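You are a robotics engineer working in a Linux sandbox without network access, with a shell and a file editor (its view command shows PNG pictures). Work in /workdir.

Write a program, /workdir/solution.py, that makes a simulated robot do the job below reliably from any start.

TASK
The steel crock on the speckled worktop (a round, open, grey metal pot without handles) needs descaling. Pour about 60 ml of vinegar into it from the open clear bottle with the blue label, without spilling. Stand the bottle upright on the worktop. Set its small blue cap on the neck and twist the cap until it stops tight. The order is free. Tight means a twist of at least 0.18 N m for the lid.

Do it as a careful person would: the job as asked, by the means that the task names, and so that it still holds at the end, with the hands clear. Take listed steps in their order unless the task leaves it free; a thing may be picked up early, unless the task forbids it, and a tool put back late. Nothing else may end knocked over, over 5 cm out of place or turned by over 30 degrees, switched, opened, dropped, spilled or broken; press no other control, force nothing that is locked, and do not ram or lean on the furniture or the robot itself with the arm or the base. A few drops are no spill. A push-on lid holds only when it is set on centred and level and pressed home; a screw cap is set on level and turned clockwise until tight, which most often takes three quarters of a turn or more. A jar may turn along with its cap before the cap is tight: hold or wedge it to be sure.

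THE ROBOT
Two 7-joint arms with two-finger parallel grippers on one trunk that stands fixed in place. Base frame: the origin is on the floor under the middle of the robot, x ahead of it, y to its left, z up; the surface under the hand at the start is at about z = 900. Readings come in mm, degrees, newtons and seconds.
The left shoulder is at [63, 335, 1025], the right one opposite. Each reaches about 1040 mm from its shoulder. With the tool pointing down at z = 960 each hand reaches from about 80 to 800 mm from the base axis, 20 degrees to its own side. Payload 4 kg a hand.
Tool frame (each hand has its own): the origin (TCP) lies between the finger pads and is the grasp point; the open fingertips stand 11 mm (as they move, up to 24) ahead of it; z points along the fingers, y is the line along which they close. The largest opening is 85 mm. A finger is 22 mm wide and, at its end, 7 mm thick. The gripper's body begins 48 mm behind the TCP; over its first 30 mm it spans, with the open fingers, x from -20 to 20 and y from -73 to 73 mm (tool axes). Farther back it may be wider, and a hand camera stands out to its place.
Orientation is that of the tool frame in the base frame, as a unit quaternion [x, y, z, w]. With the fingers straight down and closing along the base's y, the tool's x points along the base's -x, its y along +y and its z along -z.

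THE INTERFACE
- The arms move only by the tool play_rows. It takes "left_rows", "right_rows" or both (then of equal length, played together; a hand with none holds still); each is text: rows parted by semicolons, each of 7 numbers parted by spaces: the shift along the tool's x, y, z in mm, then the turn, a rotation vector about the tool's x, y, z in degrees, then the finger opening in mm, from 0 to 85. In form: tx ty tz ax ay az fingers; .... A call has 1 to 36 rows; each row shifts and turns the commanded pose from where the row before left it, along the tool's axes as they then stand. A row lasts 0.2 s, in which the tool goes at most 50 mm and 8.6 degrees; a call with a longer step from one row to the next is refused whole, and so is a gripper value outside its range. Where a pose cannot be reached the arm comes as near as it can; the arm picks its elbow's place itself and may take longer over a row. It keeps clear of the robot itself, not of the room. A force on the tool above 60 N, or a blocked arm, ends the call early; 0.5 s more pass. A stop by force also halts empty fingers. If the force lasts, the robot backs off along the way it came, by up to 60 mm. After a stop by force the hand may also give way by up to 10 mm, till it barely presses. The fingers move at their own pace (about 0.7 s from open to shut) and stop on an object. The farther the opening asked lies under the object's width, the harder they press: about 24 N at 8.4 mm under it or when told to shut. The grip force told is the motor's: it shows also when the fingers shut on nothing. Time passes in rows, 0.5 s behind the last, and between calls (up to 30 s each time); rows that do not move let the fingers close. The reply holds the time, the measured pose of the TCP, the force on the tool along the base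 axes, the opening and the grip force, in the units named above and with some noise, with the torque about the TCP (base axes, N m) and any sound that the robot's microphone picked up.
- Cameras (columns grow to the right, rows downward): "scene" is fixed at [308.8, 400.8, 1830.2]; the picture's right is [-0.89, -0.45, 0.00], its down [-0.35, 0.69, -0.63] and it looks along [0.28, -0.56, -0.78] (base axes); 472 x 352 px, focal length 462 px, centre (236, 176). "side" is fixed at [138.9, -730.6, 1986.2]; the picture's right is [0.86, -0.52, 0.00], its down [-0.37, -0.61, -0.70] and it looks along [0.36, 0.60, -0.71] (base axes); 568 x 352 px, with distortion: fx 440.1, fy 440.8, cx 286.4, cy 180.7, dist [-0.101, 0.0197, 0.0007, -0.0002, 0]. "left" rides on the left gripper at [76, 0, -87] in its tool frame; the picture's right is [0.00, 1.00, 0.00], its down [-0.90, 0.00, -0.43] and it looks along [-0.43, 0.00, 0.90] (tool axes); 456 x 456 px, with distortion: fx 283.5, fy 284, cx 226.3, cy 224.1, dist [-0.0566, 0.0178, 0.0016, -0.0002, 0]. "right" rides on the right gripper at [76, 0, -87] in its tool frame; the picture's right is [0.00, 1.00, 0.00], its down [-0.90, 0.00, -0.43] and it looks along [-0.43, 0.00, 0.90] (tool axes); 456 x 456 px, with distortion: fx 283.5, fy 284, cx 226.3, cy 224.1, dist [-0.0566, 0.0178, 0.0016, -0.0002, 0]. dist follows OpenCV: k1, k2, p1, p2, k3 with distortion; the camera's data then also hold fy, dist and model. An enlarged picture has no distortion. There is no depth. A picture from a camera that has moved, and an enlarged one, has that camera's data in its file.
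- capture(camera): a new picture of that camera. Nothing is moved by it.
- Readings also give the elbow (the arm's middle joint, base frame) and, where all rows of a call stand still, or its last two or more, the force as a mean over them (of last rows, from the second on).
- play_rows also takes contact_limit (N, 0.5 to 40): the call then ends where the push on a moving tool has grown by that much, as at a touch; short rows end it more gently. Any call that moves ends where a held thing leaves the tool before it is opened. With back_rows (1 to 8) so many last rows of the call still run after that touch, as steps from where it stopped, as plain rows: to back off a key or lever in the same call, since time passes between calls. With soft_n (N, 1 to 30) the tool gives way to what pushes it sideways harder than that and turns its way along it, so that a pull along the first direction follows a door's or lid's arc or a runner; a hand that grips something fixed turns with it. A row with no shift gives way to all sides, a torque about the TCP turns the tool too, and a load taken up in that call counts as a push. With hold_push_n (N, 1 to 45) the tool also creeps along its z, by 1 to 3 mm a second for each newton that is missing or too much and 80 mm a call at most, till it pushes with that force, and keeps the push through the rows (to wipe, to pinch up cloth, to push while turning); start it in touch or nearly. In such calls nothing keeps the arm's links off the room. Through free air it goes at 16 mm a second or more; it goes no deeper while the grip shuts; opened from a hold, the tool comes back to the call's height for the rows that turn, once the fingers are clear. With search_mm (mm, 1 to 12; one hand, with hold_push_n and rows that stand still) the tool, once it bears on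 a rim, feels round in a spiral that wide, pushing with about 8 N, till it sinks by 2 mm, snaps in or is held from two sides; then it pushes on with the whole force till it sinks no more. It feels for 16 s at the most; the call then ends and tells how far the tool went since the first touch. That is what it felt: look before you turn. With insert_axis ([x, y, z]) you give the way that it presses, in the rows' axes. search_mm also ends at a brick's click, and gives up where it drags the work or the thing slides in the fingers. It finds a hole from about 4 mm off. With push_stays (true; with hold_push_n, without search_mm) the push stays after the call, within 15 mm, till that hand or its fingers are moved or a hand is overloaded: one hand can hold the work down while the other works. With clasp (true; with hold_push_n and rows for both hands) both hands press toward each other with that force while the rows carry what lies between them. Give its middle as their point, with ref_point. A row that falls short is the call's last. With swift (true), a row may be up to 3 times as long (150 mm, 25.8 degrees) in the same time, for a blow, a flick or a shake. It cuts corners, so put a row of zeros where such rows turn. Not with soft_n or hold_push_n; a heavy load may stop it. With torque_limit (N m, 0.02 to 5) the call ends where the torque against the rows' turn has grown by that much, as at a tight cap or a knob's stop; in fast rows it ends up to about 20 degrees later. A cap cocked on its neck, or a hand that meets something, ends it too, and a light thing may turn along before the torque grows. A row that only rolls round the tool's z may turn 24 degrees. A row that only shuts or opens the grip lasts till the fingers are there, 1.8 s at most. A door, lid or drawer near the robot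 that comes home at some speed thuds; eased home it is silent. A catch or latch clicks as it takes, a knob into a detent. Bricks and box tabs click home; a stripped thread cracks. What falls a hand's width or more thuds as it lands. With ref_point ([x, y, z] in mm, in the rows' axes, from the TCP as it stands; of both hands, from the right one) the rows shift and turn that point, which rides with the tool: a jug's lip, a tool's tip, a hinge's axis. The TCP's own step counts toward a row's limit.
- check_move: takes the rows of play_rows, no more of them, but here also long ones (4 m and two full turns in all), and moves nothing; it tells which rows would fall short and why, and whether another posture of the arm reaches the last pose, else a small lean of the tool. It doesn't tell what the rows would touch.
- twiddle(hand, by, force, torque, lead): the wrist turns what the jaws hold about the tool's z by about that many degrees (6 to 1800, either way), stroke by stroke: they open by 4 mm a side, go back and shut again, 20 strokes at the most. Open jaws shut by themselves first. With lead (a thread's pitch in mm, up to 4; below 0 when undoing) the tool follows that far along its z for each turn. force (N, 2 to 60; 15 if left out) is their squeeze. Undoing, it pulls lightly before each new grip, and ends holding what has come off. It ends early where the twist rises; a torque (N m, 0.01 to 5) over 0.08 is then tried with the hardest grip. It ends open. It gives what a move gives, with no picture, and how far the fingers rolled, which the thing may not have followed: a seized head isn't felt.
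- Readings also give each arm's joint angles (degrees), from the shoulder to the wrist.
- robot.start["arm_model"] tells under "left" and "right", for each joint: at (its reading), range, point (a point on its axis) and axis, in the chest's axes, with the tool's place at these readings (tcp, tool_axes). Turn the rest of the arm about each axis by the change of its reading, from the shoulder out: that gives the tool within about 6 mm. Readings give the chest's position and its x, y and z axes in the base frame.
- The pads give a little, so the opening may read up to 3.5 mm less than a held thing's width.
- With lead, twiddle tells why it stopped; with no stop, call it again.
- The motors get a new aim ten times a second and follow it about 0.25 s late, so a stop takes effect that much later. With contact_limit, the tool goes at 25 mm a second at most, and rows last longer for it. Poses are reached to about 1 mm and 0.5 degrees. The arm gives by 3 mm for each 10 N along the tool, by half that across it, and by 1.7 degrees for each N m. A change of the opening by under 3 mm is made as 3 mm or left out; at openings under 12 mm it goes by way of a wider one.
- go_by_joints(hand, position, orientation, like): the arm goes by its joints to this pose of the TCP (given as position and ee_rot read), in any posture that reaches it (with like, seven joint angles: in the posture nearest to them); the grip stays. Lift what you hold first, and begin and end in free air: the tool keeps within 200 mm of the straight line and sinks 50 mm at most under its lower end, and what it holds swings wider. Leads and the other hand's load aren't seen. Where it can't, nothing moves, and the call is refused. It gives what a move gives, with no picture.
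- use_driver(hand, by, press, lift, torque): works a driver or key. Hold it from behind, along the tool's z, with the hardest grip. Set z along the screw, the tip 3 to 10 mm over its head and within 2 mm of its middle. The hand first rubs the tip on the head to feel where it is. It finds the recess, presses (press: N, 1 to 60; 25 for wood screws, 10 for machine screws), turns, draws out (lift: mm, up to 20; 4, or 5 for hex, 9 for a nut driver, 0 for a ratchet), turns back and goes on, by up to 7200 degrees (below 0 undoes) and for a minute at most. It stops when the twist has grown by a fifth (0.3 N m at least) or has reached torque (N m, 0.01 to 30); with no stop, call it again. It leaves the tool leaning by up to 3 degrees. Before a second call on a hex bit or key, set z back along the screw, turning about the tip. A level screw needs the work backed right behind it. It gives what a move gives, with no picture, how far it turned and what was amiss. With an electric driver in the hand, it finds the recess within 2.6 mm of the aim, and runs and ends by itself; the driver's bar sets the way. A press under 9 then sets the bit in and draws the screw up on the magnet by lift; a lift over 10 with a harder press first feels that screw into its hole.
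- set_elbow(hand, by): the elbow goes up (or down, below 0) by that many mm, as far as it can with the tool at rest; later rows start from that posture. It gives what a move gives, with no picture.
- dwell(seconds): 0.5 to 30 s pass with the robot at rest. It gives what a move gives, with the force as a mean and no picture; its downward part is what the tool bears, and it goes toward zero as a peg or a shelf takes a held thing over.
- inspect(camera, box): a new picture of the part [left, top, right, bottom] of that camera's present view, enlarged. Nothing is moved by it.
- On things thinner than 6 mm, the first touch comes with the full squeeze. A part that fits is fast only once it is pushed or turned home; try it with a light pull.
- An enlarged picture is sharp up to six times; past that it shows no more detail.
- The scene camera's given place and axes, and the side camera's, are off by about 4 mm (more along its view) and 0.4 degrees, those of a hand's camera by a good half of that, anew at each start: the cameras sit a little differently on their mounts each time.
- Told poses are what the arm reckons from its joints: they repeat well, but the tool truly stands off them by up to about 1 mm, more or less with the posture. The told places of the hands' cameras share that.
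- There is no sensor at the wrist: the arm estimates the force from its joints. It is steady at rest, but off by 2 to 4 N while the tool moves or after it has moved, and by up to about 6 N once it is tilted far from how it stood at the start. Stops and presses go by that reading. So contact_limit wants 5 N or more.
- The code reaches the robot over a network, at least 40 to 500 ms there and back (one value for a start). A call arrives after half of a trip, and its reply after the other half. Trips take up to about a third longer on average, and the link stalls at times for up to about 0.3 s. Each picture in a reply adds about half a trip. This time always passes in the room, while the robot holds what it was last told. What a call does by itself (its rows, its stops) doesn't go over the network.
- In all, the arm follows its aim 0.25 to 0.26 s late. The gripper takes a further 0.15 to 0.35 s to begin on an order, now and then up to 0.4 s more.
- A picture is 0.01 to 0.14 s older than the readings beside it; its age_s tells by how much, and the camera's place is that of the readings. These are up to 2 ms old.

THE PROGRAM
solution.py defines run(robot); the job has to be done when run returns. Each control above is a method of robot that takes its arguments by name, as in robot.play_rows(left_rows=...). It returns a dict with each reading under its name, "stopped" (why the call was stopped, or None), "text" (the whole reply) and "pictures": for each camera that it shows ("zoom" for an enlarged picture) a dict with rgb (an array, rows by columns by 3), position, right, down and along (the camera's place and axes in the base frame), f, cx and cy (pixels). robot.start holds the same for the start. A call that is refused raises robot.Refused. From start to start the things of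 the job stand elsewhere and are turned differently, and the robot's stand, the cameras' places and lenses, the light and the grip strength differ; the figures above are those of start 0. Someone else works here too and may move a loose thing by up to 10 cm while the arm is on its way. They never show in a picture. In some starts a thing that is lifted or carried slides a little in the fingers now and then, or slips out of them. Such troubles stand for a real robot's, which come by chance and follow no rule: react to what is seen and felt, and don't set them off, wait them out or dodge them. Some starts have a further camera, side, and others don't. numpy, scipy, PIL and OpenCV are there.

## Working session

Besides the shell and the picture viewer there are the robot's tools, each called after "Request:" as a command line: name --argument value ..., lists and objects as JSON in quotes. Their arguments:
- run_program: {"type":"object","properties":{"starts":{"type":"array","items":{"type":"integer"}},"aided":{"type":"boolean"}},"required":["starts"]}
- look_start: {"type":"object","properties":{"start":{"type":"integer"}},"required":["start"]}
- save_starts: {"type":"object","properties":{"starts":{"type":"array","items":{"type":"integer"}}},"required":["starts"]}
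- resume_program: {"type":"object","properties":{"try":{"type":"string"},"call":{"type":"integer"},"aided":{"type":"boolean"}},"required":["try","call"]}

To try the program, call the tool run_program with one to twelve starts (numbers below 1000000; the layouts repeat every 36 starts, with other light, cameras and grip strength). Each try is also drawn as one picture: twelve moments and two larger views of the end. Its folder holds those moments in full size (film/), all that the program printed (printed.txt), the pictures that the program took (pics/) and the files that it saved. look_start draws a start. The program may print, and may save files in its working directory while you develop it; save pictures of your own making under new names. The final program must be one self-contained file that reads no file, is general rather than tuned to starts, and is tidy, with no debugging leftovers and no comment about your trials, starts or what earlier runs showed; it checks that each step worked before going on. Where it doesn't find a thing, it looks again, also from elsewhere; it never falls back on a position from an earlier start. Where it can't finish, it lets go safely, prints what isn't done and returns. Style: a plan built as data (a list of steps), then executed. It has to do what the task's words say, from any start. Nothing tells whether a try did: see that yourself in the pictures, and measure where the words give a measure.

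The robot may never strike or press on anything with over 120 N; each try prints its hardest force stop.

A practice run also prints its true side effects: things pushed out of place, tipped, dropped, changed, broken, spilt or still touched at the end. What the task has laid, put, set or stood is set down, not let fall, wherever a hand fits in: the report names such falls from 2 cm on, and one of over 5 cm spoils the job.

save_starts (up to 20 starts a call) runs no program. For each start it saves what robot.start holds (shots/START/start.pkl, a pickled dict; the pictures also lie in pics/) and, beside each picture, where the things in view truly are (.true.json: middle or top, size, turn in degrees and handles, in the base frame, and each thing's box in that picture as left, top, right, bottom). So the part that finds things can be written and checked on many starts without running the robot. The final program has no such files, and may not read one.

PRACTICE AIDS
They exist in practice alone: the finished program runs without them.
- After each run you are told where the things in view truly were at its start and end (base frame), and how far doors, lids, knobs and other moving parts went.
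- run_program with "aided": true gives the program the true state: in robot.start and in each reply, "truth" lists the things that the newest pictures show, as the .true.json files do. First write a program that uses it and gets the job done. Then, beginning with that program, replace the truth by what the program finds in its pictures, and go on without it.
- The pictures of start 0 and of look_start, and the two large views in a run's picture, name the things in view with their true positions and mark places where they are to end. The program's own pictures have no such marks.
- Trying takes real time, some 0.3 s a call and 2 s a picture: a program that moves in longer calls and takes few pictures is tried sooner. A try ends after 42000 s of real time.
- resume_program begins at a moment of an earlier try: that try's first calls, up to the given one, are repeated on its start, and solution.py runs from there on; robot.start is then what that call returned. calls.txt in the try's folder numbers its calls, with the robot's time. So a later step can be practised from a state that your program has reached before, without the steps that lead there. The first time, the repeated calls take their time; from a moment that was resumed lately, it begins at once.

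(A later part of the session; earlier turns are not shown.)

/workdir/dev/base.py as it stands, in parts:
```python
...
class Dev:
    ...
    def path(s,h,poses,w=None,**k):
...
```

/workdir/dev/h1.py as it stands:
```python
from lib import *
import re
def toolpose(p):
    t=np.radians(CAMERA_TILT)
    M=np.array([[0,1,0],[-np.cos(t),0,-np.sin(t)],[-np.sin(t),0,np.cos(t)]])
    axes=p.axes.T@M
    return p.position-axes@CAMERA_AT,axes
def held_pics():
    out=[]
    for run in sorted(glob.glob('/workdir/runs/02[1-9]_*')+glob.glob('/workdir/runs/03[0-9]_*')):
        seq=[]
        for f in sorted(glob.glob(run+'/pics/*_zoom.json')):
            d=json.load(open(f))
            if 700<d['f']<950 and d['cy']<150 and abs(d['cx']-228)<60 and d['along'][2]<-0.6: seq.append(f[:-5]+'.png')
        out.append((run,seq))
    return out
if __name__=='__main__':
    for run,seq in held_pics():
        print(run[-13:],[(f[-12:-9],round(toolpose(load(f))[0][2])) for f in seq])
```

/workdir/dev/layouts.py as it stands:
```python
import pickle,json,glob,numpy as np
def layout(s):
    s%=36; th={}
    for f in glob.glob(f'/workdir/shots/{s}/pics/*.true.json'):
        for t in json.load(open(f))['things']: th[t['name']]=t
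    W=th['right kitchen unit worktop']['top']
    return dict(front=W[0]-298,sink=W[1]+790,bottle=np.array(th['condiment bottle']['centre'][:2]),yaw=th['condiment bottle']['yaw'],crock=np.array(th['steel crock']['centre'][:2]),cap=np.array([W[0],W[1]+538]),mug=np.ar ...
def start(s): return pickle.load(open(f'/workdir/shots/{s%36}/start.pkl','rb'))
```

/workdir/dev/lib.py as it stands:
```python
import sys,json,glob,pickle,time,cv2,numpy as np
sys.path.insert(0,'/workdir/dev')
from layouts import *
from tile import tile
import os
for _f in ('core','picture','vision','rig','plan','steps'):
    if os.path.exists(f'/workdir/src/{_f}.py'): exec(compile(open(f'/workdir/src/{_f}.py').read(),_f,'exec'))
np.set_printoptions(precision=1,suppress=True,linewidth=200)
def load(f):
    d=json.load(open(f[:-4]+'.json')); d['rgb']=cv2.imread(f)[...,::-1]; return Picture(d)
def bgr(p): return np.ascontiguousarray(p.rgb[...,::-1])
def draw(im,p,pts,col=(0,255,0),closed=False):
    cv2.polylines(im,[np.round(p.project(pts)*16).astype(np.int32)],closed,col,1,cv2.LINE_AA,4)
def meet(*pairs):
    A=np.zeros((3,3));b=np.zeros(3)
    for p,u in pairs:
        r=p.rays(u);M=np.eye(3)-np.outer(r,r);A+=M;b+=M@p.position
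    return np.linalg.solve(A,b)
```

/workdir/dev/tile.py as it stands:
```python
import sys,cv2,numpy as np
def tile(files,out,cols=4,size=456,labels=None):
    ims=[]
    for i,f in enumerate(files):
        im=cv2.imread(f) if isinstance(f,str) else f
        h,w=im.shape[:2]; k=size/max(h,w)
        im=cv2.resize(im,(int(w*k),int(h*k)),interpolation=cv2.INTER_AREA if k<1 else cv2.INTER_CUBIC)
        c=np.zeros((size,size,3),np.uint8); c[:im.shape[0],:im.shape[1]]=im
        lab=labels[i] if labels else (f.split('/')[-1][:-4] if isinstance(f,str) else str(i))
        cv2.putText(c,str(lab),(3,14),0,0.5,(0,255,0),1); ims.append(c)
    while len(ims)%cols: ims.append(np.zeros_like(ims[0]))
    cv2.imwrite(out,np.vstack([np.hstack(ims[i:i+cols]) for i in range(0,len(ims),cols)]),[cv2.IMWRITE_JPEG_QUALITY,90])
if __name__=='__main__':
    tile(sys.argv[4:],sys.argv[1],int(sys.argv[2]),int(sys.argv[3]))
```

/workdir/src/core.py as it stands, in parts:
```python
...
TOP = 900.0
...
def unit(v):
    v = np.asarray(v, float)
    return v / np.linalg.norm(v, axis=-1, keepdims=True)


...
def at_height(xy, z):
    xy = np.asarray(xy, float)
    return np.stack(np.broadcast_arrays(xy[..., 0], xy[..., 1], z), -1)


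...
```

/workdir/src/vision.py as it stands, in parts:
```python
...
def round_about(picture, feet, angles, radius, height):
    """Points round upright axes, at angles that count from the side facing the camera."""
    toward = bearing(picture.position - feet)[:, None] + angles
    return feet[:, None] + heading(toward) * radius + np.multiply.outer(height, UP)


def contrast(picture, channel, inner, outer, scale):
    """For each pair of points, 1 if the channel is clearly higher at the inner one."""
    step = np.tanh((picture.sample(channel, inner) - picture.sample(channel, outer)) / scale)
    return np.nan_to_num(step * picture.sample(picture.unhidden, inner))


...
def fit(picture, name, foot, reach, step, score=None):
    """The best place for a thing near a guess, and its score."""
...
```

```bash
cd /workdir; cat > dev/h2.py <<'E'
from h1 import *
import lib
def pairs():
    for run,seq in held_pics():
        g=None;out=[]
        for f in seq:
            z=toolpose(load(f))[0][2]
            if z<935:
                if out: yield run,g,out
                g=f;out=[]
            elif 1130<z<1152 and g: out.append(f)
        if out: yield run,g,out
def mk(R,H,rt=0.):
    def held_score(picture, feet, margin):
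        angles = np.arange(-172.5, 180, 15)
        near = np.abs(angles) < 90
        def outline(grown):
            return round_about(picture, feet, angles, R + grown-np.where(near,0,rt), np.where(near, -grown, H + grown))
        return contrast(picture, picture.blue, outline(-margin), outline(margin), 0.4).mean(-1)
    return held_score
if __name__=='__main__':
    R,H=float(sys.argv[1]),float(sys.argv[2])
    sc=mk(R,H)
    for run,g,outs in pairs():
        if '024' in run: continue
        p=load(g); tp,ta=toolpose(p)
        guess=at_height(tp+ta[:,2]*(tp[2]-TOP-8)/-ta[2,2],TOP)
        f0,s0=fit(p,'cap',guess,(8,8,0),2,sc)
        f1,s1=fit(p,'cap',f0,(6,2,10),2,sc)
        held=ta.T@(f1-tp); line=f"{run[-13:]} z-fixed {s0:.2f} free {f1-f0} {s1:.2f} |"
        for o in outs:
            p=load(o); tp,ta=toolpose(p); foot=tp+ta@held
            f,s=fit(p,'cap',foot,(10,2,12),2,sc)
            hd=unit(at_height(ta[:,0],0))
            line+=f" [{(f-foot)@hd:.1f} {(f-foot)@ta[:,1]:.1f} {(f-foot)[2]:.1f}] {s:.2f}"
        print(line)
E
cd dev; python h2.py 16 17
```

```text
Traceback (most recent call last):
  File "/workdir/dev/h2.py", line 28, in <module>
    f0,s0=fit(p,'cap',guess,(8,8,0),2,sc)
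          ~~~^^^^^^^^^^^^^^^^^^^^^^^^^^^^
  File "vision", line 81, in fit
  File "/workdir/dev/h2.py", line 19, in held_score
    return contrast(picture, picture.blue, outline(-margin), outline(margin), 0.4).mean(-1)
                                           ~~~~~~~^^^^^^^^^
  File "/workdir/dev/h2.py", line 18, in outline
    return round_about(picture, feet, angles, R + grown-np.where(near,0,rt), np.where(near, -grown, H + grown))
  File "vision", line 12, in round_about
    def draw(im,p,pts,col=(0,255,0),closed=False):
                               ^^^^^^^^^^^^^^^^^^^
ValueError: operands could not be broadcast together with shapes (81,24,3) (24,) 
```

```bash
cd /workdir/dev; sed -i 's/R + grown-np.where(near,0,rt)/R + grown/' h2.py; python h2.py 16 17
```

```text
021_start3735 z-fixed 0.65 free [-2.8  1.8 -6.8] 0.93 | [-0.0 0.6 -1.8] 0.89
021_start3850 z-fixed 0.80 free [-3.   3.  -6.2] 0.93 | [-0.3 0.1 -0.2] 0.93
021_start3914 z-fixed 0.84 free [-2.5  3.2 -5.5] 0.93 | [0.5 -0.6 2.2] 0.94
021_start4005 z-fixed 0.94 free [ 0.5  0.2 -1.2] 0.95 | [0.0 -0.2 1.8] 0.92
022_start3774 z-fixed 0.91 free [ 0.5 -0.2  0.8] 0.91 | [-3.7 0.3 -3.0] 0.96
022_start3850 z-fixed 0.91 free [-2.5 -1.  -3.2] 0.94 | [10.7 0.5 10.2] 0.64
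022_start3856 z-fixed 0.94 free [ 0.2  1.8 -2. ] 0.96 | [0.8 0.2 0.8] 0.92
022_start3955 z-fixed 0.89 free [-0.5 -0.2 -3. ] 0.91 | [-0.0 -0.2 -0.5] 0.89
022_start3967 z-fixed 0.77 free [-3.5 -2.5 -5. ] 0.90 | [2.0 -0.6 1.8] 0.88
022_start4005 z-fixed 0.79 free [-1.   1.2 -5. ] 0.89 | [-0.1 0.3 0.0] 0.85
022_start4044 z-fixed 0.94 free [-1.8 -0.5  2. ] 0.94 | [-2.5 0.6 -3.5] 0.93 [-2.0 0.6 -3.0] 0.94 [-1.9 0.8 -3.0] 0.93
022_start4087 z-fixed 0.93 free [-0.2  1.5 -2.2] 0.94 | [-1.8 0.4 -1.8] 0.88
022_start4125 z-fixed 0.83 free [-2.  0. -3.] 0.93 | [1.9 1.1 2.2] 0.81
023_start4238 z-fixed 0.75 free [-0.5 -0.8 -3.8] 0.90 | [-0.5 0.3 -2.0] 0.89
023_start4248 z-fixed 0.71 free [-3.5 -2.8 -6. ] 0.91 | [-0.7 -0.2 0.5] 0.87
023_start4287 z-fixed 0.90 free [-2.2  2.8 -3.5] 0.92 | [0.7 -0.0 0.5] 0.96
023_start4325 z-fixed 0.75 free [ 4.2  2.8 -3.8] 0.92 | [-1.2 0.4 0.8] 0.78
023_start4366 z-fixed 0.88 free [ 1.8  3.2 -3. ] 0.95 | [-0.6 0.0 1.2] 0.77
023_start4407 z-fixed 0.92 free [-0.8 -1.  -2.8] 0.93 | [0.3 -0.1 1.0] 0.85
023_start4451 z-fixed 0.66 free [-2.5 -1.  -6.8] 0.93 | [0.8 0.3 2.5] 0.84
023_start4477 z-fixed 0.86 free [-4.   2.5 -5.8] 0.94 | [1.2 1.0 1.0] 0.80
023_start4520 z-fixed 0.93 free [-1.2  0.2 -3.8] 0.95 | [0.0 0.0 0.2] 0.93
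023_start4564 z-fixed 0.79 free [ 1.   2.  -2.5] 0.90 | [-2.4 -0.6 -2.2] 0.81
023_start4604 z-fixed 0.96 free [-1.2 -0.2  1. ] 0.96 | [-2.5 -0.2 -0.2] 0.77 [-0.3 0.5 1.5] 0.71
023_start4643 z-fixed 0.88 free [-1.2  1.8 -4.8] 0.93 | [0.6 0.0 2.8] 0.92
025_start4604 z-fixed 0.94 free [-1.2 -0.5  1.2] 0.95 | [-2.0 -0.0 0.0] 0.66 [2.2 -0.8 3.0] 0.66
025_start4681 z-fixed 0.87 free [-2.8  0.8 -4.8] 0.95 | [-0.3 0.1 1.8] 0.88 [0.4 0.3 2.2] 0.90
025_start4718 z-fixed 0.94 free [-0.5  0.  -0.8] 0.94 | [0.8 -0.2 1.0] 0.81 [1.0 -0.3 1.8] 0.81 [-0.5 0.5 -0.2] 0.81
025_start4756 z-fixed 0.90 free [-0.8 -1.  -2.5] 0.92 | [1.2 0.4 2.2] 0.85 [0.6 0.0 1.2] 0.86
025_start4795 z-fixed 0.64 free [-5.5  1.8 -7.8] 0.94 | [1.2 0.1 1.2] 0.88
025_start4833 z-fixed 0.67 free [-4.2  0.8 -6.8] 0.94 | [0.3 0.1 0.8] 0.86
025_start4871 z-fixed 0.71 free [-1.  -1.2 -0.8] 0.78 | [-3.9 0.2 -6.0] 0.90 [-4.5 0.3 -6.8] 0.90
025_start4910 z-fixed 0.91 free [-1.   0.5 -1.5] 0.93 | [-2.4 0.6 -2.8] 0.93 [-2.0 0.6 -2.5] 0.93
025_start4949 z-fixed 0.76 free [-0.2  1.8 -2. ] 0.81 | [-5.3 0.7 -4.8] 0.90 [-5.3 0.7 -4.8] 0.91
025_start4987 z-fixed 0.68 free [11.2  2.8 -6.8] 0.88 | [-2.1 -0.2 0.0] 0.78
025_start5026 z-fixed 0.83 free [-2.5  2.5 -5.2] 0.93 | [1.4 -0.9 1.8] 0.89 [1.4 -0.9 2.0] 0.90
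025_start5065 z-fixed 0.93 free [-0.5  0.2 -0.8] 0.93 | [1.2 0.2 1.2] 0.95
026_start5112 z-fixed 0.79 free [-2.2 -3.5 -5.2] 0.91 | [0.3 0.4 0.2] 0.88
026_start5151 z-fixed 0.90 free [-1.   1.5 -2.2] 0.92 | [-0.7 -0.2 -2.0] 0.93
026_start5194 z-fixed 0.93 free [ 0.2  0.5 -0.8] 0.94 | [-2.7 0.4 -0.2] 0.74
026_start5239 z-fixed 0.87 free [ 6.   4.2 -4.8] 0.95 | [1.1 0.1 2.0] 0.71
026_start5281 z-fixed 0.91 free [0.5 0.  0.8] 0.91 | [0.2 -0.0 1.0] 0.90
026_start5326 z-fixed 0.94 free [ 0.2 -0.5  0.2] 0.95 | [0.2 -0.2 7.8] 0.91 [0.7 -0.3 7.8] 0.91 [1.0 -0.2 10.8] 0.92 [0.5 -0.3 10.8] 0.93 [1.7 -0.7 14.0] 0.91 [1.7 -0.6 14.2] 0.91
```

```bash
cd /workdir; cat > dev/h3.py <<'E'
from h2 import *
def mk(R,H,scale,mm):
    def held_score(picture, feet, margin):
        angles = np.arange(-175, 180, 10)
        near = np.abs(angles) < 90
        margin=margin if margin>0.81 else mm
        def outline(grown):
            return round_about(picture, feet, angles, R + grown, np.where(near, -grown, H + grown))
        return contrast(picture, picture.blue, outline(-margin), outline(margin), scale).mean(-1)
    return held_score
P=[(run,load(g),[load(o) for o in outs]) for run,g,outs in pairs()]
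def ev(sc,verbose=False,step=2):
    res=[];fr=[]
    for run,p,outs in P:
        tp,ta=toolpose(p)
        guess=at_height(tp+ta[:,2]*(tp[2]-TOP-8)/-ta[2,2],TOP)
        f0,s0=fit(p,'cap',guess,(8,8,0),2)
        f1,s1=fit(p,'cap',f0,(6,6,8),step,sc); fr.append((f1-f0)[2])
        held=ta.T@(f1-tp); line=f"{run[-13:]} z-fixed {s0:.2f} free {f1-f0} {s1:.2f} |"
        for p in outs[:2]:
            tp,ta=toolpose(p); foot=tp+ta@held
            f,s=fit(p,'cap',foot,(8,8,10),step,sc)
            hd=unit(at_height(ta[:,0],0))
            line+=f" [{(f-foot)@hd:.1f} {(f-foot)@ta[:,1]:.1f} {(f-foot)[2]:.1f}] {s:.2f}"
            if '5326' not in run: res.append([(f-foot)@hd,(f-foot)[2]])
        if verbose: print(line)
    res=np.abs(res); return np.percentile(res,[50,80,95,100],axis=0).T.round(1).tolist(), np.round([np.mean(fr),np.std(fr)],1)
if __name__=='__main__':
    for R,H in (15.3,16),(15.7,16.5),(16,16):
        for scale,mm in (0.4,0.8),(0.4,0.4),(1.5,0.4),(1.5,0.8):
            print(R,H,scale,mm,*ev(mk(R,H,scale,mm)),flush=True)
E
cd dev; time python h3.py
```

```text
15.3 16 0.4 0.8 [[1.2, 1.9, 2.5, 4.7], [1.6, 2.8, 3.5, 5.2]] [1.5 2.3]
15.3 16 0.4 0.4 [[0.6, 1.5, 3.3, 5.4], [0.9, 2.0, 3.3, 6.5]] [1.6 2.2]
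15.3 16 1.5 0.4 [[0.5, 0.8, 2.0, 6.7], [0.8, 1.2, 2.9, 9.2]] [1.9 2.3]
15.3 16 1.5 0.8 [[0.6, 1.3, 2.0, 5.5], [1.0, 1.8, 3.8, 6.0]] [2.  2.5]
15.7 16.5 0.4 0.8 [[1.1, 1.7, 3.3, 3.7], [1.0, 2.5, 4.4, 5.8]] [-1.2  2.6]
15.7 16.5 0.4 0.4 [[0.6, 1.2, 2.9, 5.4], [0.8, 1.5, 3.1, 6.8]] [-1.3  2.3]
15.7 16.5 1.5 0.4 [[0.5, 0.9, 2.4, 6.7], [0.8, 1.2, 3.9, 9.0]] [-0.9  2.3]
15.7 16.5 1.5 0.8 [[0.7, 1.7, 2.9, 4.7], [0.9, 2.2, 4.3, 13.2]] [-0.7  2.5]
16 16 0.4 0.8 [[1.0, 1.8, 3.0, 3.7], [1.5, 2.8, 3.6, 5.0]] [-1.8  2.5]
16 16 0.4 0.4 [[0.6, 1.0, 3.2, 6.0], [0.8, 1.8, 3.9, 7.8]] [-1.8  2.4]
16 16 1.5 0.4 [[0.5, 0.8, 2.2, 2.8], [0.8, 1.5, 3.2, 10.8]] [-1.3  2.5]
16 16 1.5 0.8 [[0.9, 2.2, 4.4, 7.8], [1.2, 3.2, 5.2, 14.2]] [-1.4  2.5]
real	0m34.709s
user	0m34.159s
sys	0m0.731s
```

```bash
cd /workdir/dev; cat > h4.py <<'E'
from h3 import *
for R,H in (15.3,16),(15.7,16.5):
  for step in 2,1:
    t=time.time(); print(R,H,step,*ev(mk(R,H,1.5,0.4),False,step),time.time()-t)
ev(mk(15.5,16.5,1.5,0.4),True,1)
E
python h4.py | cut -c1-150
```

```text
15.3 16 2 [[0.5, 0.8, 2.0, 6.7], [0.8, 1.2, 2.9, 9.2]] [1.9 2.3] 3.0549755096435547
15.3 16 1 [[0.2, 0.6, 1.2, 3.5], [0.5, 1.0, 1.6, 8.2]] [1.7 2.3] 7.182485818862915
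15.7 16.5 2 [[0.5, 0.9, 2.4, 6.7], [0.8, 1.2, 3.9, 9.0]] [-0.9  2.3] 2.2619638442993164
15.7 16.5 1 [[0.2, 0.6, 1.1, 3.7], [0.5, 1.2, 1.5, 9.0]] [-1.2  2.3] 7.431933641433716
021_start3735 z-fixed 0.93 free [-0.8  0.2 -3.2] 0.47 | [0.0 0.0 0.0] 0.44
021_start3850 z-fixed 0.92 free [ 0.2  0.8 -1. ] 0.46 | [-0.3 0.1 -0.5] 0.47
021_start3914 z-fixed 0.93 free [ 0.5  0.2 -0.2] 0.52 | [0.0 0.0 0.0] 0.50
021_start4005 z-fixed 0.90 free [1.8 1.  2.5] 0.53 | [0.5 0.0 0.8] 0.42
022_start3774 z-fixed 0.91 free [ 1.  -0.5  1.5] 0.48 | [0.0 -0.0 1.0] 0.52
022_start3850 z-fixed 0.92 free [1. 0. 1.] 0.52 | [-4.0 0.0 -4.0] 0.29
022_start3856 z-fixed 0.91 free [ 0.  -3.   3.5] 0.48 | [-0.2 -0.1 -0.2] 0.45
022_start3955 z-fixed 0.86 free [0.5 0.  1.8] 0.40 | [0.2 -0.0 0.8] 0.46
022_start3967 z-fixed 0.90 free [-0.2  0.  -1. ] 0.50 | [0.0 0.0 0.0] 0.42
022_start4005 z-fixed 0.88 free [ 0.  1. -1.] 0.43 | [0.0 -0.0 0.2] 0.41
022_start4044 z-fixed 0.65 free [-5.2 -2.8  4.2] 0.52 | [-2.3 0.5 -4.0] 0.41 [-2.1 0.4 -4.0] 0.42
022_start4087 z-fixed 0.94 free [ 0.  -1.2  1.2] 0.48 | [0.1 0.2 0.0] 0.42
022_start4125 z-fixed 0.93 free [-0.2 -0.2 -0.8] 0.48 | [0.7 -0.2 1.0] 0.31
023_start4238 z-fixed 0.90 free [ 0.  -0.5 -1.5] 0.41 | [-0.1 0.2 -0.8] 0.38
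023_start4248 z-fixed 0.91 free [-0.2 -1.2 -2.5] 0.45 | [-0.1 -0.2 1.5] 0.39
023_start4287 z-fixed 0.90 free [0.8 0.  0. ] 0.47 | [0.0 0.0 0.0] 0.54
023_start4325 z-fixed 0.92 free [ 3.   1.8 -2. ] 0.43 | [2.0 -0.0 1.5] 0.43
023_start4366 z-fixed 0.95 free [-0.8 -1.   0.5] 0.52 | [0.7 0.2 1.0] 0.44
023_start4407 z-fixed 0.92 free [0.  0.  0.5] 0.48 | [0.0 0.0 0.0] 0.42
023_start4451 z-fixed 0.93 free [-1.8 -0.2 -3.5] 0.49 | [0.2 0.0 0.5] 0.37
023_start4477 z-fixed 0.95 free [ 0.  -0.2 -0.5] 0.50 | [0.3 0.1 0.8] 0.32
023_start4520 z-fixed 0.91 free [0.5 0.  1.8] 0.50 | [0.2 -0.0 0.5] 0.49
023_start4564 z-fixed 0.91 free [ 0.8  1.  -2. ] 0.47 | [0.8 -0.2 0.8] 0.40
023_start4604 z-fixed 0.81 free [-4.2 -0.2  3.5] 0.49 | [0.5 -0.0 0.5] 0.45 [-0.8 0.2 -7.8] 0.39
023_start4643 z-fixed 0.93 free [ 0.8 -0.2  1. ] 0.44 | [-0.3 0.1 1.2] 0.40
024_start4604 z-fixed 0.77 free [-3.2 -2.   3.2] 0.49 | [0.7 -0.2 1.0] 0.39 [0.7 -0.2 1.0] 0.38
024_start4681 z-fixed 0.96 free [ 0.2  0.5 -1.8] 0.48 | [-0.5 0.0 -1.2] 0.42 [-0.5 -0.0 -1.0] 0.41
024_start4718 z-fixed 0.91 free [ 0.8 -0.2  1.2] 0.51 | [0.0 0.0 0.0] 0.35 [0.0 0.0 0.0] 0.35
024_start4756 z-fixed 0.91 free [0.8 0.5 1. ] 0.49 | [0.0 0.0 -0.2] 0.40 [0.0 -0.0 -0.2] 0.39
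024_start4795 z-fixed 0.93 free [-2.8  1.8 -4.5] 0.54 | [0.6 -0.0 0.8] 0.40 [0.6 -0.0 0.8] 0.40
024_start4833 z-fixed 0.94 free [-2.   1.5 -3.5] 0.53 | [0.0 0.0 0.0] 0.35 [0.0 -0.0 0.2] 0.35
024_start4871 z-fixed 0.81 free [ 0.   0.  -1.2] 0.43 | [-0.3 -0.1 -0.8] 0.41 [-0.3 -0.1 -0.5] 0.41
024_start4910 z-fixed 0.90 free [ 0.5 -0.8  0.8] 0.46 | [0.2 0.1 0.2] 0.49 [0.8 0.2 1.0] 0.49
024_start4949 z-fixed 0.92 free [-0.5 -0.2 -0.8] 0.48 | [-0.7 -0.2 -1.2] 0.44 [-0.7 -0.3 -1.2] 0.43
024_start4987 z-fixed 0.82 free [ 7.8  0.5 -5. ] 0.40 | [0.1 0.2 0.2] 0.40 [0.1 0.2 0.2] 0.41
024_start5026 z-fixed 0.93 free [ 0.2  0.8 -1.5] 0.45 | [-0.1 0.2 1.0] 0.41 [-0.5 0.3 0.8] 0.40
024_start5065 z-fixed 0.91 free [ 1.8 -1.   2.2] 0.51 | [0.6 -0.0 0.8] 0.52 [0.6 -0.0 0.8] 0.52
025_start4604 z-fixed 0.76 free [-3.2 -2.   3.2] 0.49 | [0.7 -0.2 1.0] 0.37 [0.7 -0.2 1.0] 0.38
025_start4681 z-fixed 0.96 free [-2.  -0.5 -2.2] 0.52 | [0.2 0.1 1.5] 0.38 [0.0 0.0 1.2] 0.38
025_start4718 z-fixed 0.93 free [ 1.  -0.2  1.2] 0.52 | [0.0 0.0 0.0] 0.36 [0.2 -0.0 0.5] 0.36
025_start4756 z-fixed 0.91 free [0.5 1.  1. ] 0.47 | [0.3 -0.1 0.2] 0.36 [0.0 0.0 0.0] 0.37
025_start4795 z-fixed 0.93 free [-2.8  2.  -4.2] 0.54 | [0.3 0.1 0.5] 0.39
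025_start4833 z-fixed 0.94 free [-2.2  1.5 -3.8] 0.52 | [0.3 0.1 0.5] 0.34
025_start4871 z-fixed 0.78 free [ 0.2  0.2 -1. ] 0.42 | [-0.1 -0.2 -0.5] 0.41 [-0.1 -0.2 -0.5] 0.41
025_start4910 z-fixed 0.90 free [1.  0.  1.2] 0.50 | [0.2 0.1 0.0] 0.48 [0.2 0.1 0.0] 0.48
025_start4949 z-fixed 0.85 free [ 0.  -0.2 -1. ] 0.43 | [-0.6 -0.0 -0.5] 0.40 [-0.2 -0.1 -0.2] 0.40
025_start4987 z-fixed 0.79 free [ 8.   0.8 -5.2] 0.41 | [0.9 0.1 0.8] 0.41
025_start5026 z-fixed 0.94 free [ 0.  1. -2.] 0.45 | [0.3 -0.1 0.5] 0.40 [0.3 -0.1 0.5] 0.41
025_start5065 z-fixed 0.90 free [ 1.8 -0.8  2.2] 0.51 | [0.3 0.1 0.5] 0.52
026_start5112 z-fixed 0.91 free [ 0.  -0.8 -1. ] 0.46 | [0.0 0.0 0.0] 0.41
026_start5151 z-fixed 0.92 free [ 0.2 -1.8  2. ] 0.47 | [0.0 0.0 0.0] 0.46
026_start5194 z-fixed 0.94 free [-0.5 -0.8  0.5] 0.51 | [1.2 0.2 1.5] 0.35
026_start5239 z-fixed 0.95 free [ 0.2  0.  -0.5] 0.48 | [0.8 0.2 0.8] 0.44
026_start5281 z-fixed 0.85 free [2.5 0.  3. ] 0.50 | [0.5 -0.0 0.8] 0.39
026_start5326 z-fixed 0.83 free [ 1.5 -2.8  4. ] 0.50 | [0.5 0.0 6.8] 0.40 [0.5 -0.0 6.8] 0.39
```

```bash
cd /workdir/dev; cat > h5.py <<'E'
from h3 import *
sc=mk(15.5,16.5,1.5,0.4)
def truth_for(log,tp,name):
    best=None
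    for n,k,r,_ in log:
        if n=='inspect':
            h=k['camera']
            d=np.linalg.norm(np.array(r.get(h+'_position',[0,0,0]))-tp) if h+'_position' in r else 1e9
            t=[t for t in r.get('truth') or [] if t['name']==name]
            if t and (best is None or d<best[0]-1e-6): best=(d,np.array(t[0]['centre'],float))
    return best
E1=[];E2=[];E3=[]
for run,g,outs in pairs():
    if not os.path.exists(run+'/log.pkl'): continue
    log=pickle.load(open(run+'/log.pkl','rb'))
    p=load(g); tp,ta=toolpose(p)
    d,tc=truth_for(log,tp,'lid'); tc=at_height(tc,TOP)
    guess=at_height(tp+ta[:,2]*(tp[2]-TOP-8)/-ta[2,2],TOP)
    f0,s0=fit(p,'cap',guess,(8,8,0),2)
    f1,s1=fit(p,'cap',f0,(6,6,8),1,sc)
    n=int(outs[0][-12:-9])+1; o=load(outs[0][:-12]+f'{n:03d}_zoom.png'); tp2,ta2=toolpose(o)
    d2,tb=truth_for(log,tp2,'condiment bottle'); tb=at_height(tb,TOP)
    b0,t0=fit(o,'bottle',tb+[1.3,-0.7,0],(16,16,0),2)
    b1,t1=fit(o,'bottle',tb+[1.3,-0.7,(f1-f0)[2]],(16,16,0),2)
    def tool(v,a):
        hd=unit(at_height(a[:,0],0)); return np.array([v@hd,v@a[:,1]])
    e1=tool(b0-tb,ta2)-tool(f0-tc,ta); e2=tool(b1-tb,ta2)-tool(f1-tc,ta)
    E1.append(e1);E2.append(e2)
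    print(run[-13:],'%.1f %.1f'%(d,d2),'pitch %.0f'%np.degrees(np.arcsin(ta[2,0])),'cap',tool(f0-tc,ta),tool(f1-tc,ta),'dz %.1f'%(f1-f0)[2],'neck',tool(b0-tb,ta2),'%.2f'%t0,'old',e1,'new',e2)
for E in E1,E2: print(np.mean(E,0),np.std(E,0),np.percentile(np.linalg.norm(E,axis=1),[50,80,95,100]))
E
python h5.py | cut -c1-170
```

```text
021_start3735 1000000000.0 1000000000.0 pitch 12 cap [91.1 32.5] [90.3 32.6] dz -3.2 neck [ 9.1 28.2] 0.00 old [-82.   -4.3] new [-81.2  -4.4]
021_start3850 1000000000.0 1000000000.0 pitch 0 cap [-93.7  83.7] [-94.2  83.1] dz -1.0 neck [ 9.1 28.2] 0.00 old [102.8 -55.5] new [103.3 -54.9]
021_start3914 1000000000.0 1000000000.0 pitch -0 cap [-54. 121.] [-54.  120.5] dz -0.2 neck [-6.3 29. ] 0.00 old [ 47.7 -92.1] new [ 47.7 -91.5]
021_start4005 1000000000.0 1000000000.0 pitch 0 cap [-0.7  3. ] [1.3 3.1] dz 2.5 neck [-20.   21.9] 0.00 old [-19.3  18.8] new [-21.3  18.8]
022_start3774 1000000000.0 1000000000.0 pitch -0 cap [-129.1   85.6] [-128.    85.5] dz 1.5 neck [22.  19.9] 0.00 old [151.1 -65.7] new [149.9 -65.6]
022_start3850 1000000000.0 1000000000.0 pitch -0 cap [-109.9  101.8] [-109.   102.3] dz 1.0 neck [-20.   21.9] 0.00 old [ 89.9 -79.9] new [ 89.  -80.4]
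022_start3856 1000000000.0 1000000000.0 pitch 0 cap [ 94.2 128.2] [ 97.2 128.2] dz 3.5 neck [ 8.8 27.2] 0.00 old [ -85.4 -101. ] new [ -88.4 -101. ]
022_start3955 1000000000.0 1000000000.0 pitch 24 cap [ 23.4 220.7] [ 23.9 220.5] dz 1.8 neck [-19.1  21.2] 0.00 old [ -42.5 -199.5] new [ -42.9 -199.2]
022_start3967 1000000000.0 1000000000.0 pitch 0 cap [-199.3  118.3] [-199.5  118.1] dz -1.0 neck [21.7  6.1] 0.09 old [ 221.  -112.1] new [ 220.4 -111.8]
022_start4005 1000000000.0 1000000000.0 pitch 12 cap [ 70.4 171.4] [ 69.5 170.9] dz -1.0 neck [-6.3 29. ] 0.00 old [ -76.7 -142.5] new [ -75.8 -142. ]
022_start4044 1000000000.0 1000000000.0 pitch -0 cap [77.4 23. ] [83.3 23.3] dz 4.2 neck [29.   6.3] 0.00 old [-48.4 -16.7] new [-54.4 -17. ]
022_start4087 1000000000.0 1000000000.0 pitch 0 cap [107.2 190.9] [108.4 190.9] dz 1.2 neck [-6.3 29. ] 0.00 old [-113.5 -161.9] new [-114.8 -161.9]
022_start4125 1000000000.0 1000000000.0 pitch -0 cap [-111.1   43.2] [-111.4   43.5] dz -0.8 neck [0.5 5.2] 0.36 old [111.7 -38.1] new [111.9 -38.3]
023_start4238 1000000000.0 1000000000.0 pitch 24 cap [3.9 1.2] [3.5 1.4] dz -1.5 neck [-28.3   9. ] 0.00 old [-32.2   7.8] new [-31.8   7.5]
023_start4248 1000000000.0 1000000000.0 pitch 0 cap [  3.7 -11.1] [  2.5 -10.7] dz -2.5 neck [ 1.8 -5. ] 0.80 old [-1.9  6.1] new [-1.2  5.4]
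023_start4287 1000000000.0 1000000000.0 pitch -12 cap [-70.1 217.1] [-69.7 216.5] dz 0.0 neck [-3.6 15.7] 0.04 old [  66.5 -201.4] new [  66.2 -200.8]
023_start4325 1000000000.0 1000000000.0 pitch -24 cap [0.8 1.5] [-2.7  1.6] dz -2.0 neck [29.   6.3] 0.00 old [28.2  4.8] new [31.7  4.7]
023_start4366 1000000000.0 1000000000.0 pitch -12 cap [ 1.8 -0.3] [ 3.  -0.2] dz 0.5 neck [29.   6.3] 0.00 old [27.2  6.6] new [26.   6.5]
023_start4407 1000000000.0 1000000000.0 pitch 12 cap [-0.6 -2. ] [-0.6 -2. ] dz 0.5 neck [-28.2   9. ] 0.00 old [-27.7  11. ] new [-27.7  11. ]Traceback (most recent call last):
  File "/workdir/dev/h5.py", line 21, in <module>
    n=int(outs[0][-12:-9])+1; o=load(outs[0][:-12]+f'{n:03d}_zoom.png'); tp2,ta2=toolpose(o)
                                ~~~~^^^^^^^^^^^^^^^^^^^^^^^^^^^^^^^^^^^
  File "/workdir/dev/lib.py", line 10, in load
    d=json.load(open(f[:-4]+'.json')); d['rgb']=cv2.imread(f)[...,::-1]; return Picture(d)
                ~~~~^^^^^^^^^^^^^^^^
FileNotFoundError: [Errno 2] No such file or directory: '/workdir/runs/023_start4451/pics/109_zoom.json'
```

```bash
cd /workdir/dev; python - <<'E'
s=open('h5.py').read()
s=s.replace("""    best=None
    for n,k,r,_ in log:
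""","""    best=None;now={}
    for n,k,r,_ in log:
        if 'left_position' in r: now=r
""").replace("d=np.linalg.norm(np.array(r.get(h+'_position',[0,0,0]))-tp) if h+'_position' in r else 1e9","d=np.linalg.norm(np.array(now[h+'_position'])-tp) if now else 1e9")
s=s.replace("n=int(outs[0][-12:-9])+1; o=load(outs[0][:-12]+f'{n:03d}_zoom.png')","al=sorted(glob.glob(run+'/pics/*_zoom.png')); o=load(al[al.index(outs[0])+1])")
open('h5.py','w').write(s)
E
python h5.py | cut -c1-170
```

```text
021_start3735 1.5 1.3 pitch 12 cap [1.2 1.9] [0.5 2. ] dz -3.2 neck [-12.4  -3.7] 0.29 old [-13.6  -5.5] new [-0.3  0.1]
021_start3850 0.5 0.2 pitch 0 cap [-0.9  0. ] [-1.4 -0.6] dz -1.0 neck [-1.4 -0.6] 0.44 old [-0.5 -0.6] new [-0.4  0.1]
021_start3914 1.6 1.3 pitch -0 cap [-1.4 -0.9] [-1.3 -1.5] dz -0.2 neck [-1.3 -2.8] 0.80 old [ 0.1 -1.9] new [ 0.1 -1.3]
021_start4005 1.4 1.7 pitch 0 cap [-1.1  1.7] [0.9 1.7] dz 2.5 neck [1.3 1.5] 0.71 old [ 2.4 -0.2] new [ 1.1 -0.5]
022_start3774 0.7 1.9 pitch -0 cap [-0.2  0.9] [0.9 0.8] dz 1.5 neck [-0.6 -0.3] 0.79 old [-0.4 -1.2] new [-1.2 -1.1]
022_start3850 1.7 1.5 pitch -0 cap [-1.  -0.5] [-0.2  0. ] dz 1.0 neck [-0.7 -0.1] 0.43 old [0.3 0.4] new [-0.3 -0.1]
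022_start3856 1.2 1.1 pitch 0 cap [-5.2 -0.3] [-2.2 -0.3] dz 3.5 neck [-2.9 -1.1] 0.51 old [ 2.3 -0.8] new [-0. -1.]
022_start3955 0.7 0.9 pitch 24 cap [0.5 0.8] [0.9 0.5] dz 1.8 neck [1.1 0.9] 0.58 old [0.6 0.2] new [0.1 0.7]
022_start3967 1.2 1.0 pitch 0 cap [ 1.2 -0.9] [ 1. -1.] dz -1.0 neck [ 1.4 -0.7] 0.68 old [0.2 0.2] new [0.1 0.2]
022_start4005 1.1 0.7 pitch 12 cap [ 1.4 -2. ] [ 0.5 -2.5] dz -1.0 neck [ 0.3 -2.5] 0.57 old [-1.1 -0.6] new [-0.1  0.2]
022_start4044 0.7 0.6 pitch -0 cap [-3.  -1.7] [ 2.9 -1.5] dz 4.2 neck [ 2.2 -1.6] 0.68 old [5.2 0.1] new [-0.1 -0.2]
022_start4087 0.6 0.6 pitch 0 cap [ 1.7 -1.9] [ 3.  -1.9] dz 1.2 neck [ 2.1 -1. ] 0.71 old [0.4 0.9] new [-0.6  0.8]
022_start4125 1.0 1.1 pitch -0 cap [1.8 0.2] [1.6 0.4] dz -0.8 neck [ 1.3 -0.2] 0.36 old [-0.5 -0.3] new [-0.3 -0.6]
023_start4238 1.0 1.0 pitch 24 cap [3.4 0.3] [3.  0.5] dz -1.5 neck [2.7 0.9] 0.72 old [-0.7  0.6] new [-0.3  0.4]
023_start4248 1.3 0.6 pitch 0 cap [ 3.1 -6.2] [ 1.9 -5.8] dz -2.5 neck [ 1.8 -5. ] 0.80 old [-1.3  1.1] new [-0.6  0.4]
023_start4287 1.4 2.0 pitch -12 cap [2.2 0.1] [ 2.6 -0.5] dz 0.0 neck [ 0.2 -0.3] 0.82 old [-2.  -0.4] new [-2.4  0.2]
023_start4325 1.1 1.8 pitch -24 cap [1.3 0.7] [-2.2  0.7] dz -2.0 neck [-2.5  0.8] 0.73 old [-3.8  0.1] new [-2.   0.2]
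023_start4366 1.0 1.2 pitch -12 cap [ 1.8 -0.3] [ 3.  -0.2] dz 0.5 neck [1.5 0.2] 0.80 old [-0.3  0.5] new [-1.2  0.5]
023_start4407 1.7 1.6 pitch 12 cap [-0.2 -0.6] [-0.2 -0.6] dz 0.5 neck [-2.5 -1.5] 0.64 old [-2.3 -0.9] new [-2.3 -0.9]
023_start4451 0.6 1.4 pitch 12 cap [2.1 1.9] [0.3 2.1] dz -3.5 neck [-0.7  2.2] 0.63 old [-2.8  0.3] new [-1.3  0. ]
023_start4477 0.9 0.8 pitch -0 cap [1.3 2.3] [1.5 2.5] dz -0.5 neck [1.6 1.6] 0.75 old [ 0.2 -0.7] new [-0.2 -1. ]
023_start4520 0.4 1.2 pitch 12 cap [3.8 0.3] [4.3 0.3] dz 1.8 neck [3.8 1.4] 0.51 old [0.  1.1] new [-0.2  0.4]
023_start4564 1.4 1.5 pitch -12 cap [ 0.5 -1. ] [-0.7 -1.1] dz -2.0 neck [-1.6 -1.7] 0.79 old [-2.1 -0.7] new [-1.1 -0.5]
023_start4604 0.8 0.9 pitch -12 cap [-4.9  1.1] [-0.7  0.8] dz 3.5 neck [-3.   1.3] 0.73 old [1.9 0.2] new [-1.6  0.5]
023_start4643 1.1 0.9 pitch 12 cap [-1.1 -1.8] [-0.5 -2.3] dz 1.0 neck [-0.6 -3. ] 0.61 old [ 0.5 -1.2] new [ 0.4 -1. ]
024_start4604 0.4 0.6 pitch -12 cap [-5.   1.8] [-1.2  1.7] dz 3.2 neck [-3.   2.1] 0.77 old [2.  0.3] new [-0.4  0.4]
024_start4681 1.0 1.0 pitch -0 cap [0.4 4.4] [-0.1  4.4] dz -1.8 neck [0.2 4.4] 0.65 old [-0.2  0. ] new [-0.4  0. ]
024_start4718 1.4 0.3 pitch -0 cap [-1.1  1.8] [-0.3  2.1] dz 1.2 neck [-1.2  2.9] 0.42 old [-0.1  1.1] new [-0.4  1.1]
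024_start4756 0.7 0.7 pitch -0 cap [0.8 0.4] [1.6 0.9] dz 1.0 neck [0.6 0.6] 0.70 old [-0.2  0.1] new [-0.7 -0.4]
024_start4795 1.0 0.5 pitch -0 cap [0.9 0.6] [-2.4  0.5] dz -4.5 neck [-1.6 -0.9] 0.56 old [-2.5 -1.5] new [-0.2 -1.1]
024_start4833 1.7 1.8 pitch -0 cap [0.7 1.9] [-1.8  1.6] dz -3.5 neck [-2.  2.] 0.73 old [-2.7  0.1] new [-1.5  0.2]
024_start4871 0.8 0.7 pitch -0 cap [1.4 0.7] [1.4 0.7] dz -1.2 neck [ 0.7 -0.9] 0.44 old [-0.7 -1.6] new [-1.  -1.7]
024_start4910 1.2 1.1 pitch -0 cap [0.4 0.6] [1.3 0.6] dz 0.8 neck [1.4 0.5] 0.80 old [ 1.  -0.2] new [ 0.1 -0.1]
024_start4949 1.1 0.4 pitch -12 cap [-0.1 -1.5] [ 0.4 -1.2] dz -0.8 neck [-1.3 -2.3] 0.80 old [-1.2 -0.8] new [-2.1 -1.1]
024_start4987 1.0 0.5 pitch -24 cap [6.1 2. ] [-1.7  2.4] dz -5.0 neck [0.7 1.4] 0.69 old [-5.3 -0.6] new [ 0.3 -1.3]
024_start5026 1.0 1.0 pitch -0 cap [-2.9  2.1] [-3.4  1.5] dz -1.5 neck [-4.1  0.4] 0.85 old [-1.2 -1.7] new [-1. -1.]
024_start5065 1.5 0.9 pitch -0 cap [-1.  -0.9] [ 1.  -0.9] dz 2.2 neck [-0.6  0.9] 0.73 old [0.4 1.7] new [-0.9  1.6]
025_start4604 0.9 0.4 pitch -12 cap [-4.9  1.5] [-1.1  1.4] dz 3.2 neck [-2.6  2. ] 0.76 old [2.3 0.5] new [-0.4  0.6]
025_start4681 1.5 1.1 pitch 0 cap [-0.9  3.3] [-2.9  3.8] dz -2.2 neck [-2.   4.3] 0.71 old [-1.  1.] new [0.3 0.7]
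025_start4718 1.3 0.9 pitch -0 cap [-1.5  1. ] [-0.5  1.3] dz 1.2 neck [0.  1.2] 0.36 old [1.5 0.2] new [ 0.8 -0.3]
025_start4756 0.4 0.6 pitch -0 cap [1.1 0.4] [2.2 0.3] dz 1.0 neck [1.1 0.6] 0.68 old [0.1 0.2] new [-0.7  0.2]
025_start4795 0.9 0.8 pitch -0 cap [0.9 0.9] [-2.5  0.5] dz -4.2 neck [-2.   0.5] 0.48 old [-2.9 -0.4] new [-0.5 -0.3]
025_start4833 1.6 1.6 pitch -0 cap [0.4 2.1] [-2.3  1.9] dz -3.8 neck [-0.9  1.9] 0.77 old [-1.2 -0.2] new [0.6 0.5]
025_start4871 0.8 1.3 pitch -0 cap [ 1.5 -0.3] [1.5 0. ] dz -1.0 neck [ 0.1 -0.9] 0.48 old [-1.3 -0.6] new [-1.9 -1.2]
025_start4910 1.3 1.0 pitch 0 cap [0.4 1.3] [1.3 0.8] dz 1.2 neck [1.7 0.4] 0.80 old [ 1.4 -1. ] new [ 0.5 -0.5]
025_start4949 1.3 1.0 pitch -12 cap [-0.1 -2.3] [ 0.2 -2.3] dz -1.0 neck [ 1.  -2.4] 0.75 old [ 1.1 -0.1] new [ 0.3 -0.1]
025_start4987 0.9 1.0 pitch -24 cap [6.2 1.6] [-1.8  2.3] dz -5.2 neck [0.4 1.8] 0.70 old [-5.7  0.2] new [-0.2 -0.8]
025_start5026 1.1 1.3 pitch -0 cap [-3.   0.9] [-3.9  0.4] dz -2.0 neck [-3.5  0.5] 0.85 old [-0.5 -0.4] new [-0.4  0.3]
025_start5065 1.4 1.6 pitch -0 cap [-1.7 -0.4] [ 0.1 -0.6] dz 2.2 neck [-0.8  0.1] 0.75 old [1.  0.5] new [-0.3  0.7]
[-0.7 -0.2] [2.7 1.1] [ 1.5  2.5  5.3 14.7]
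[-0.5 -0.1] [0.8 0.7] [0.8 1.4 2.3 2.5]
```

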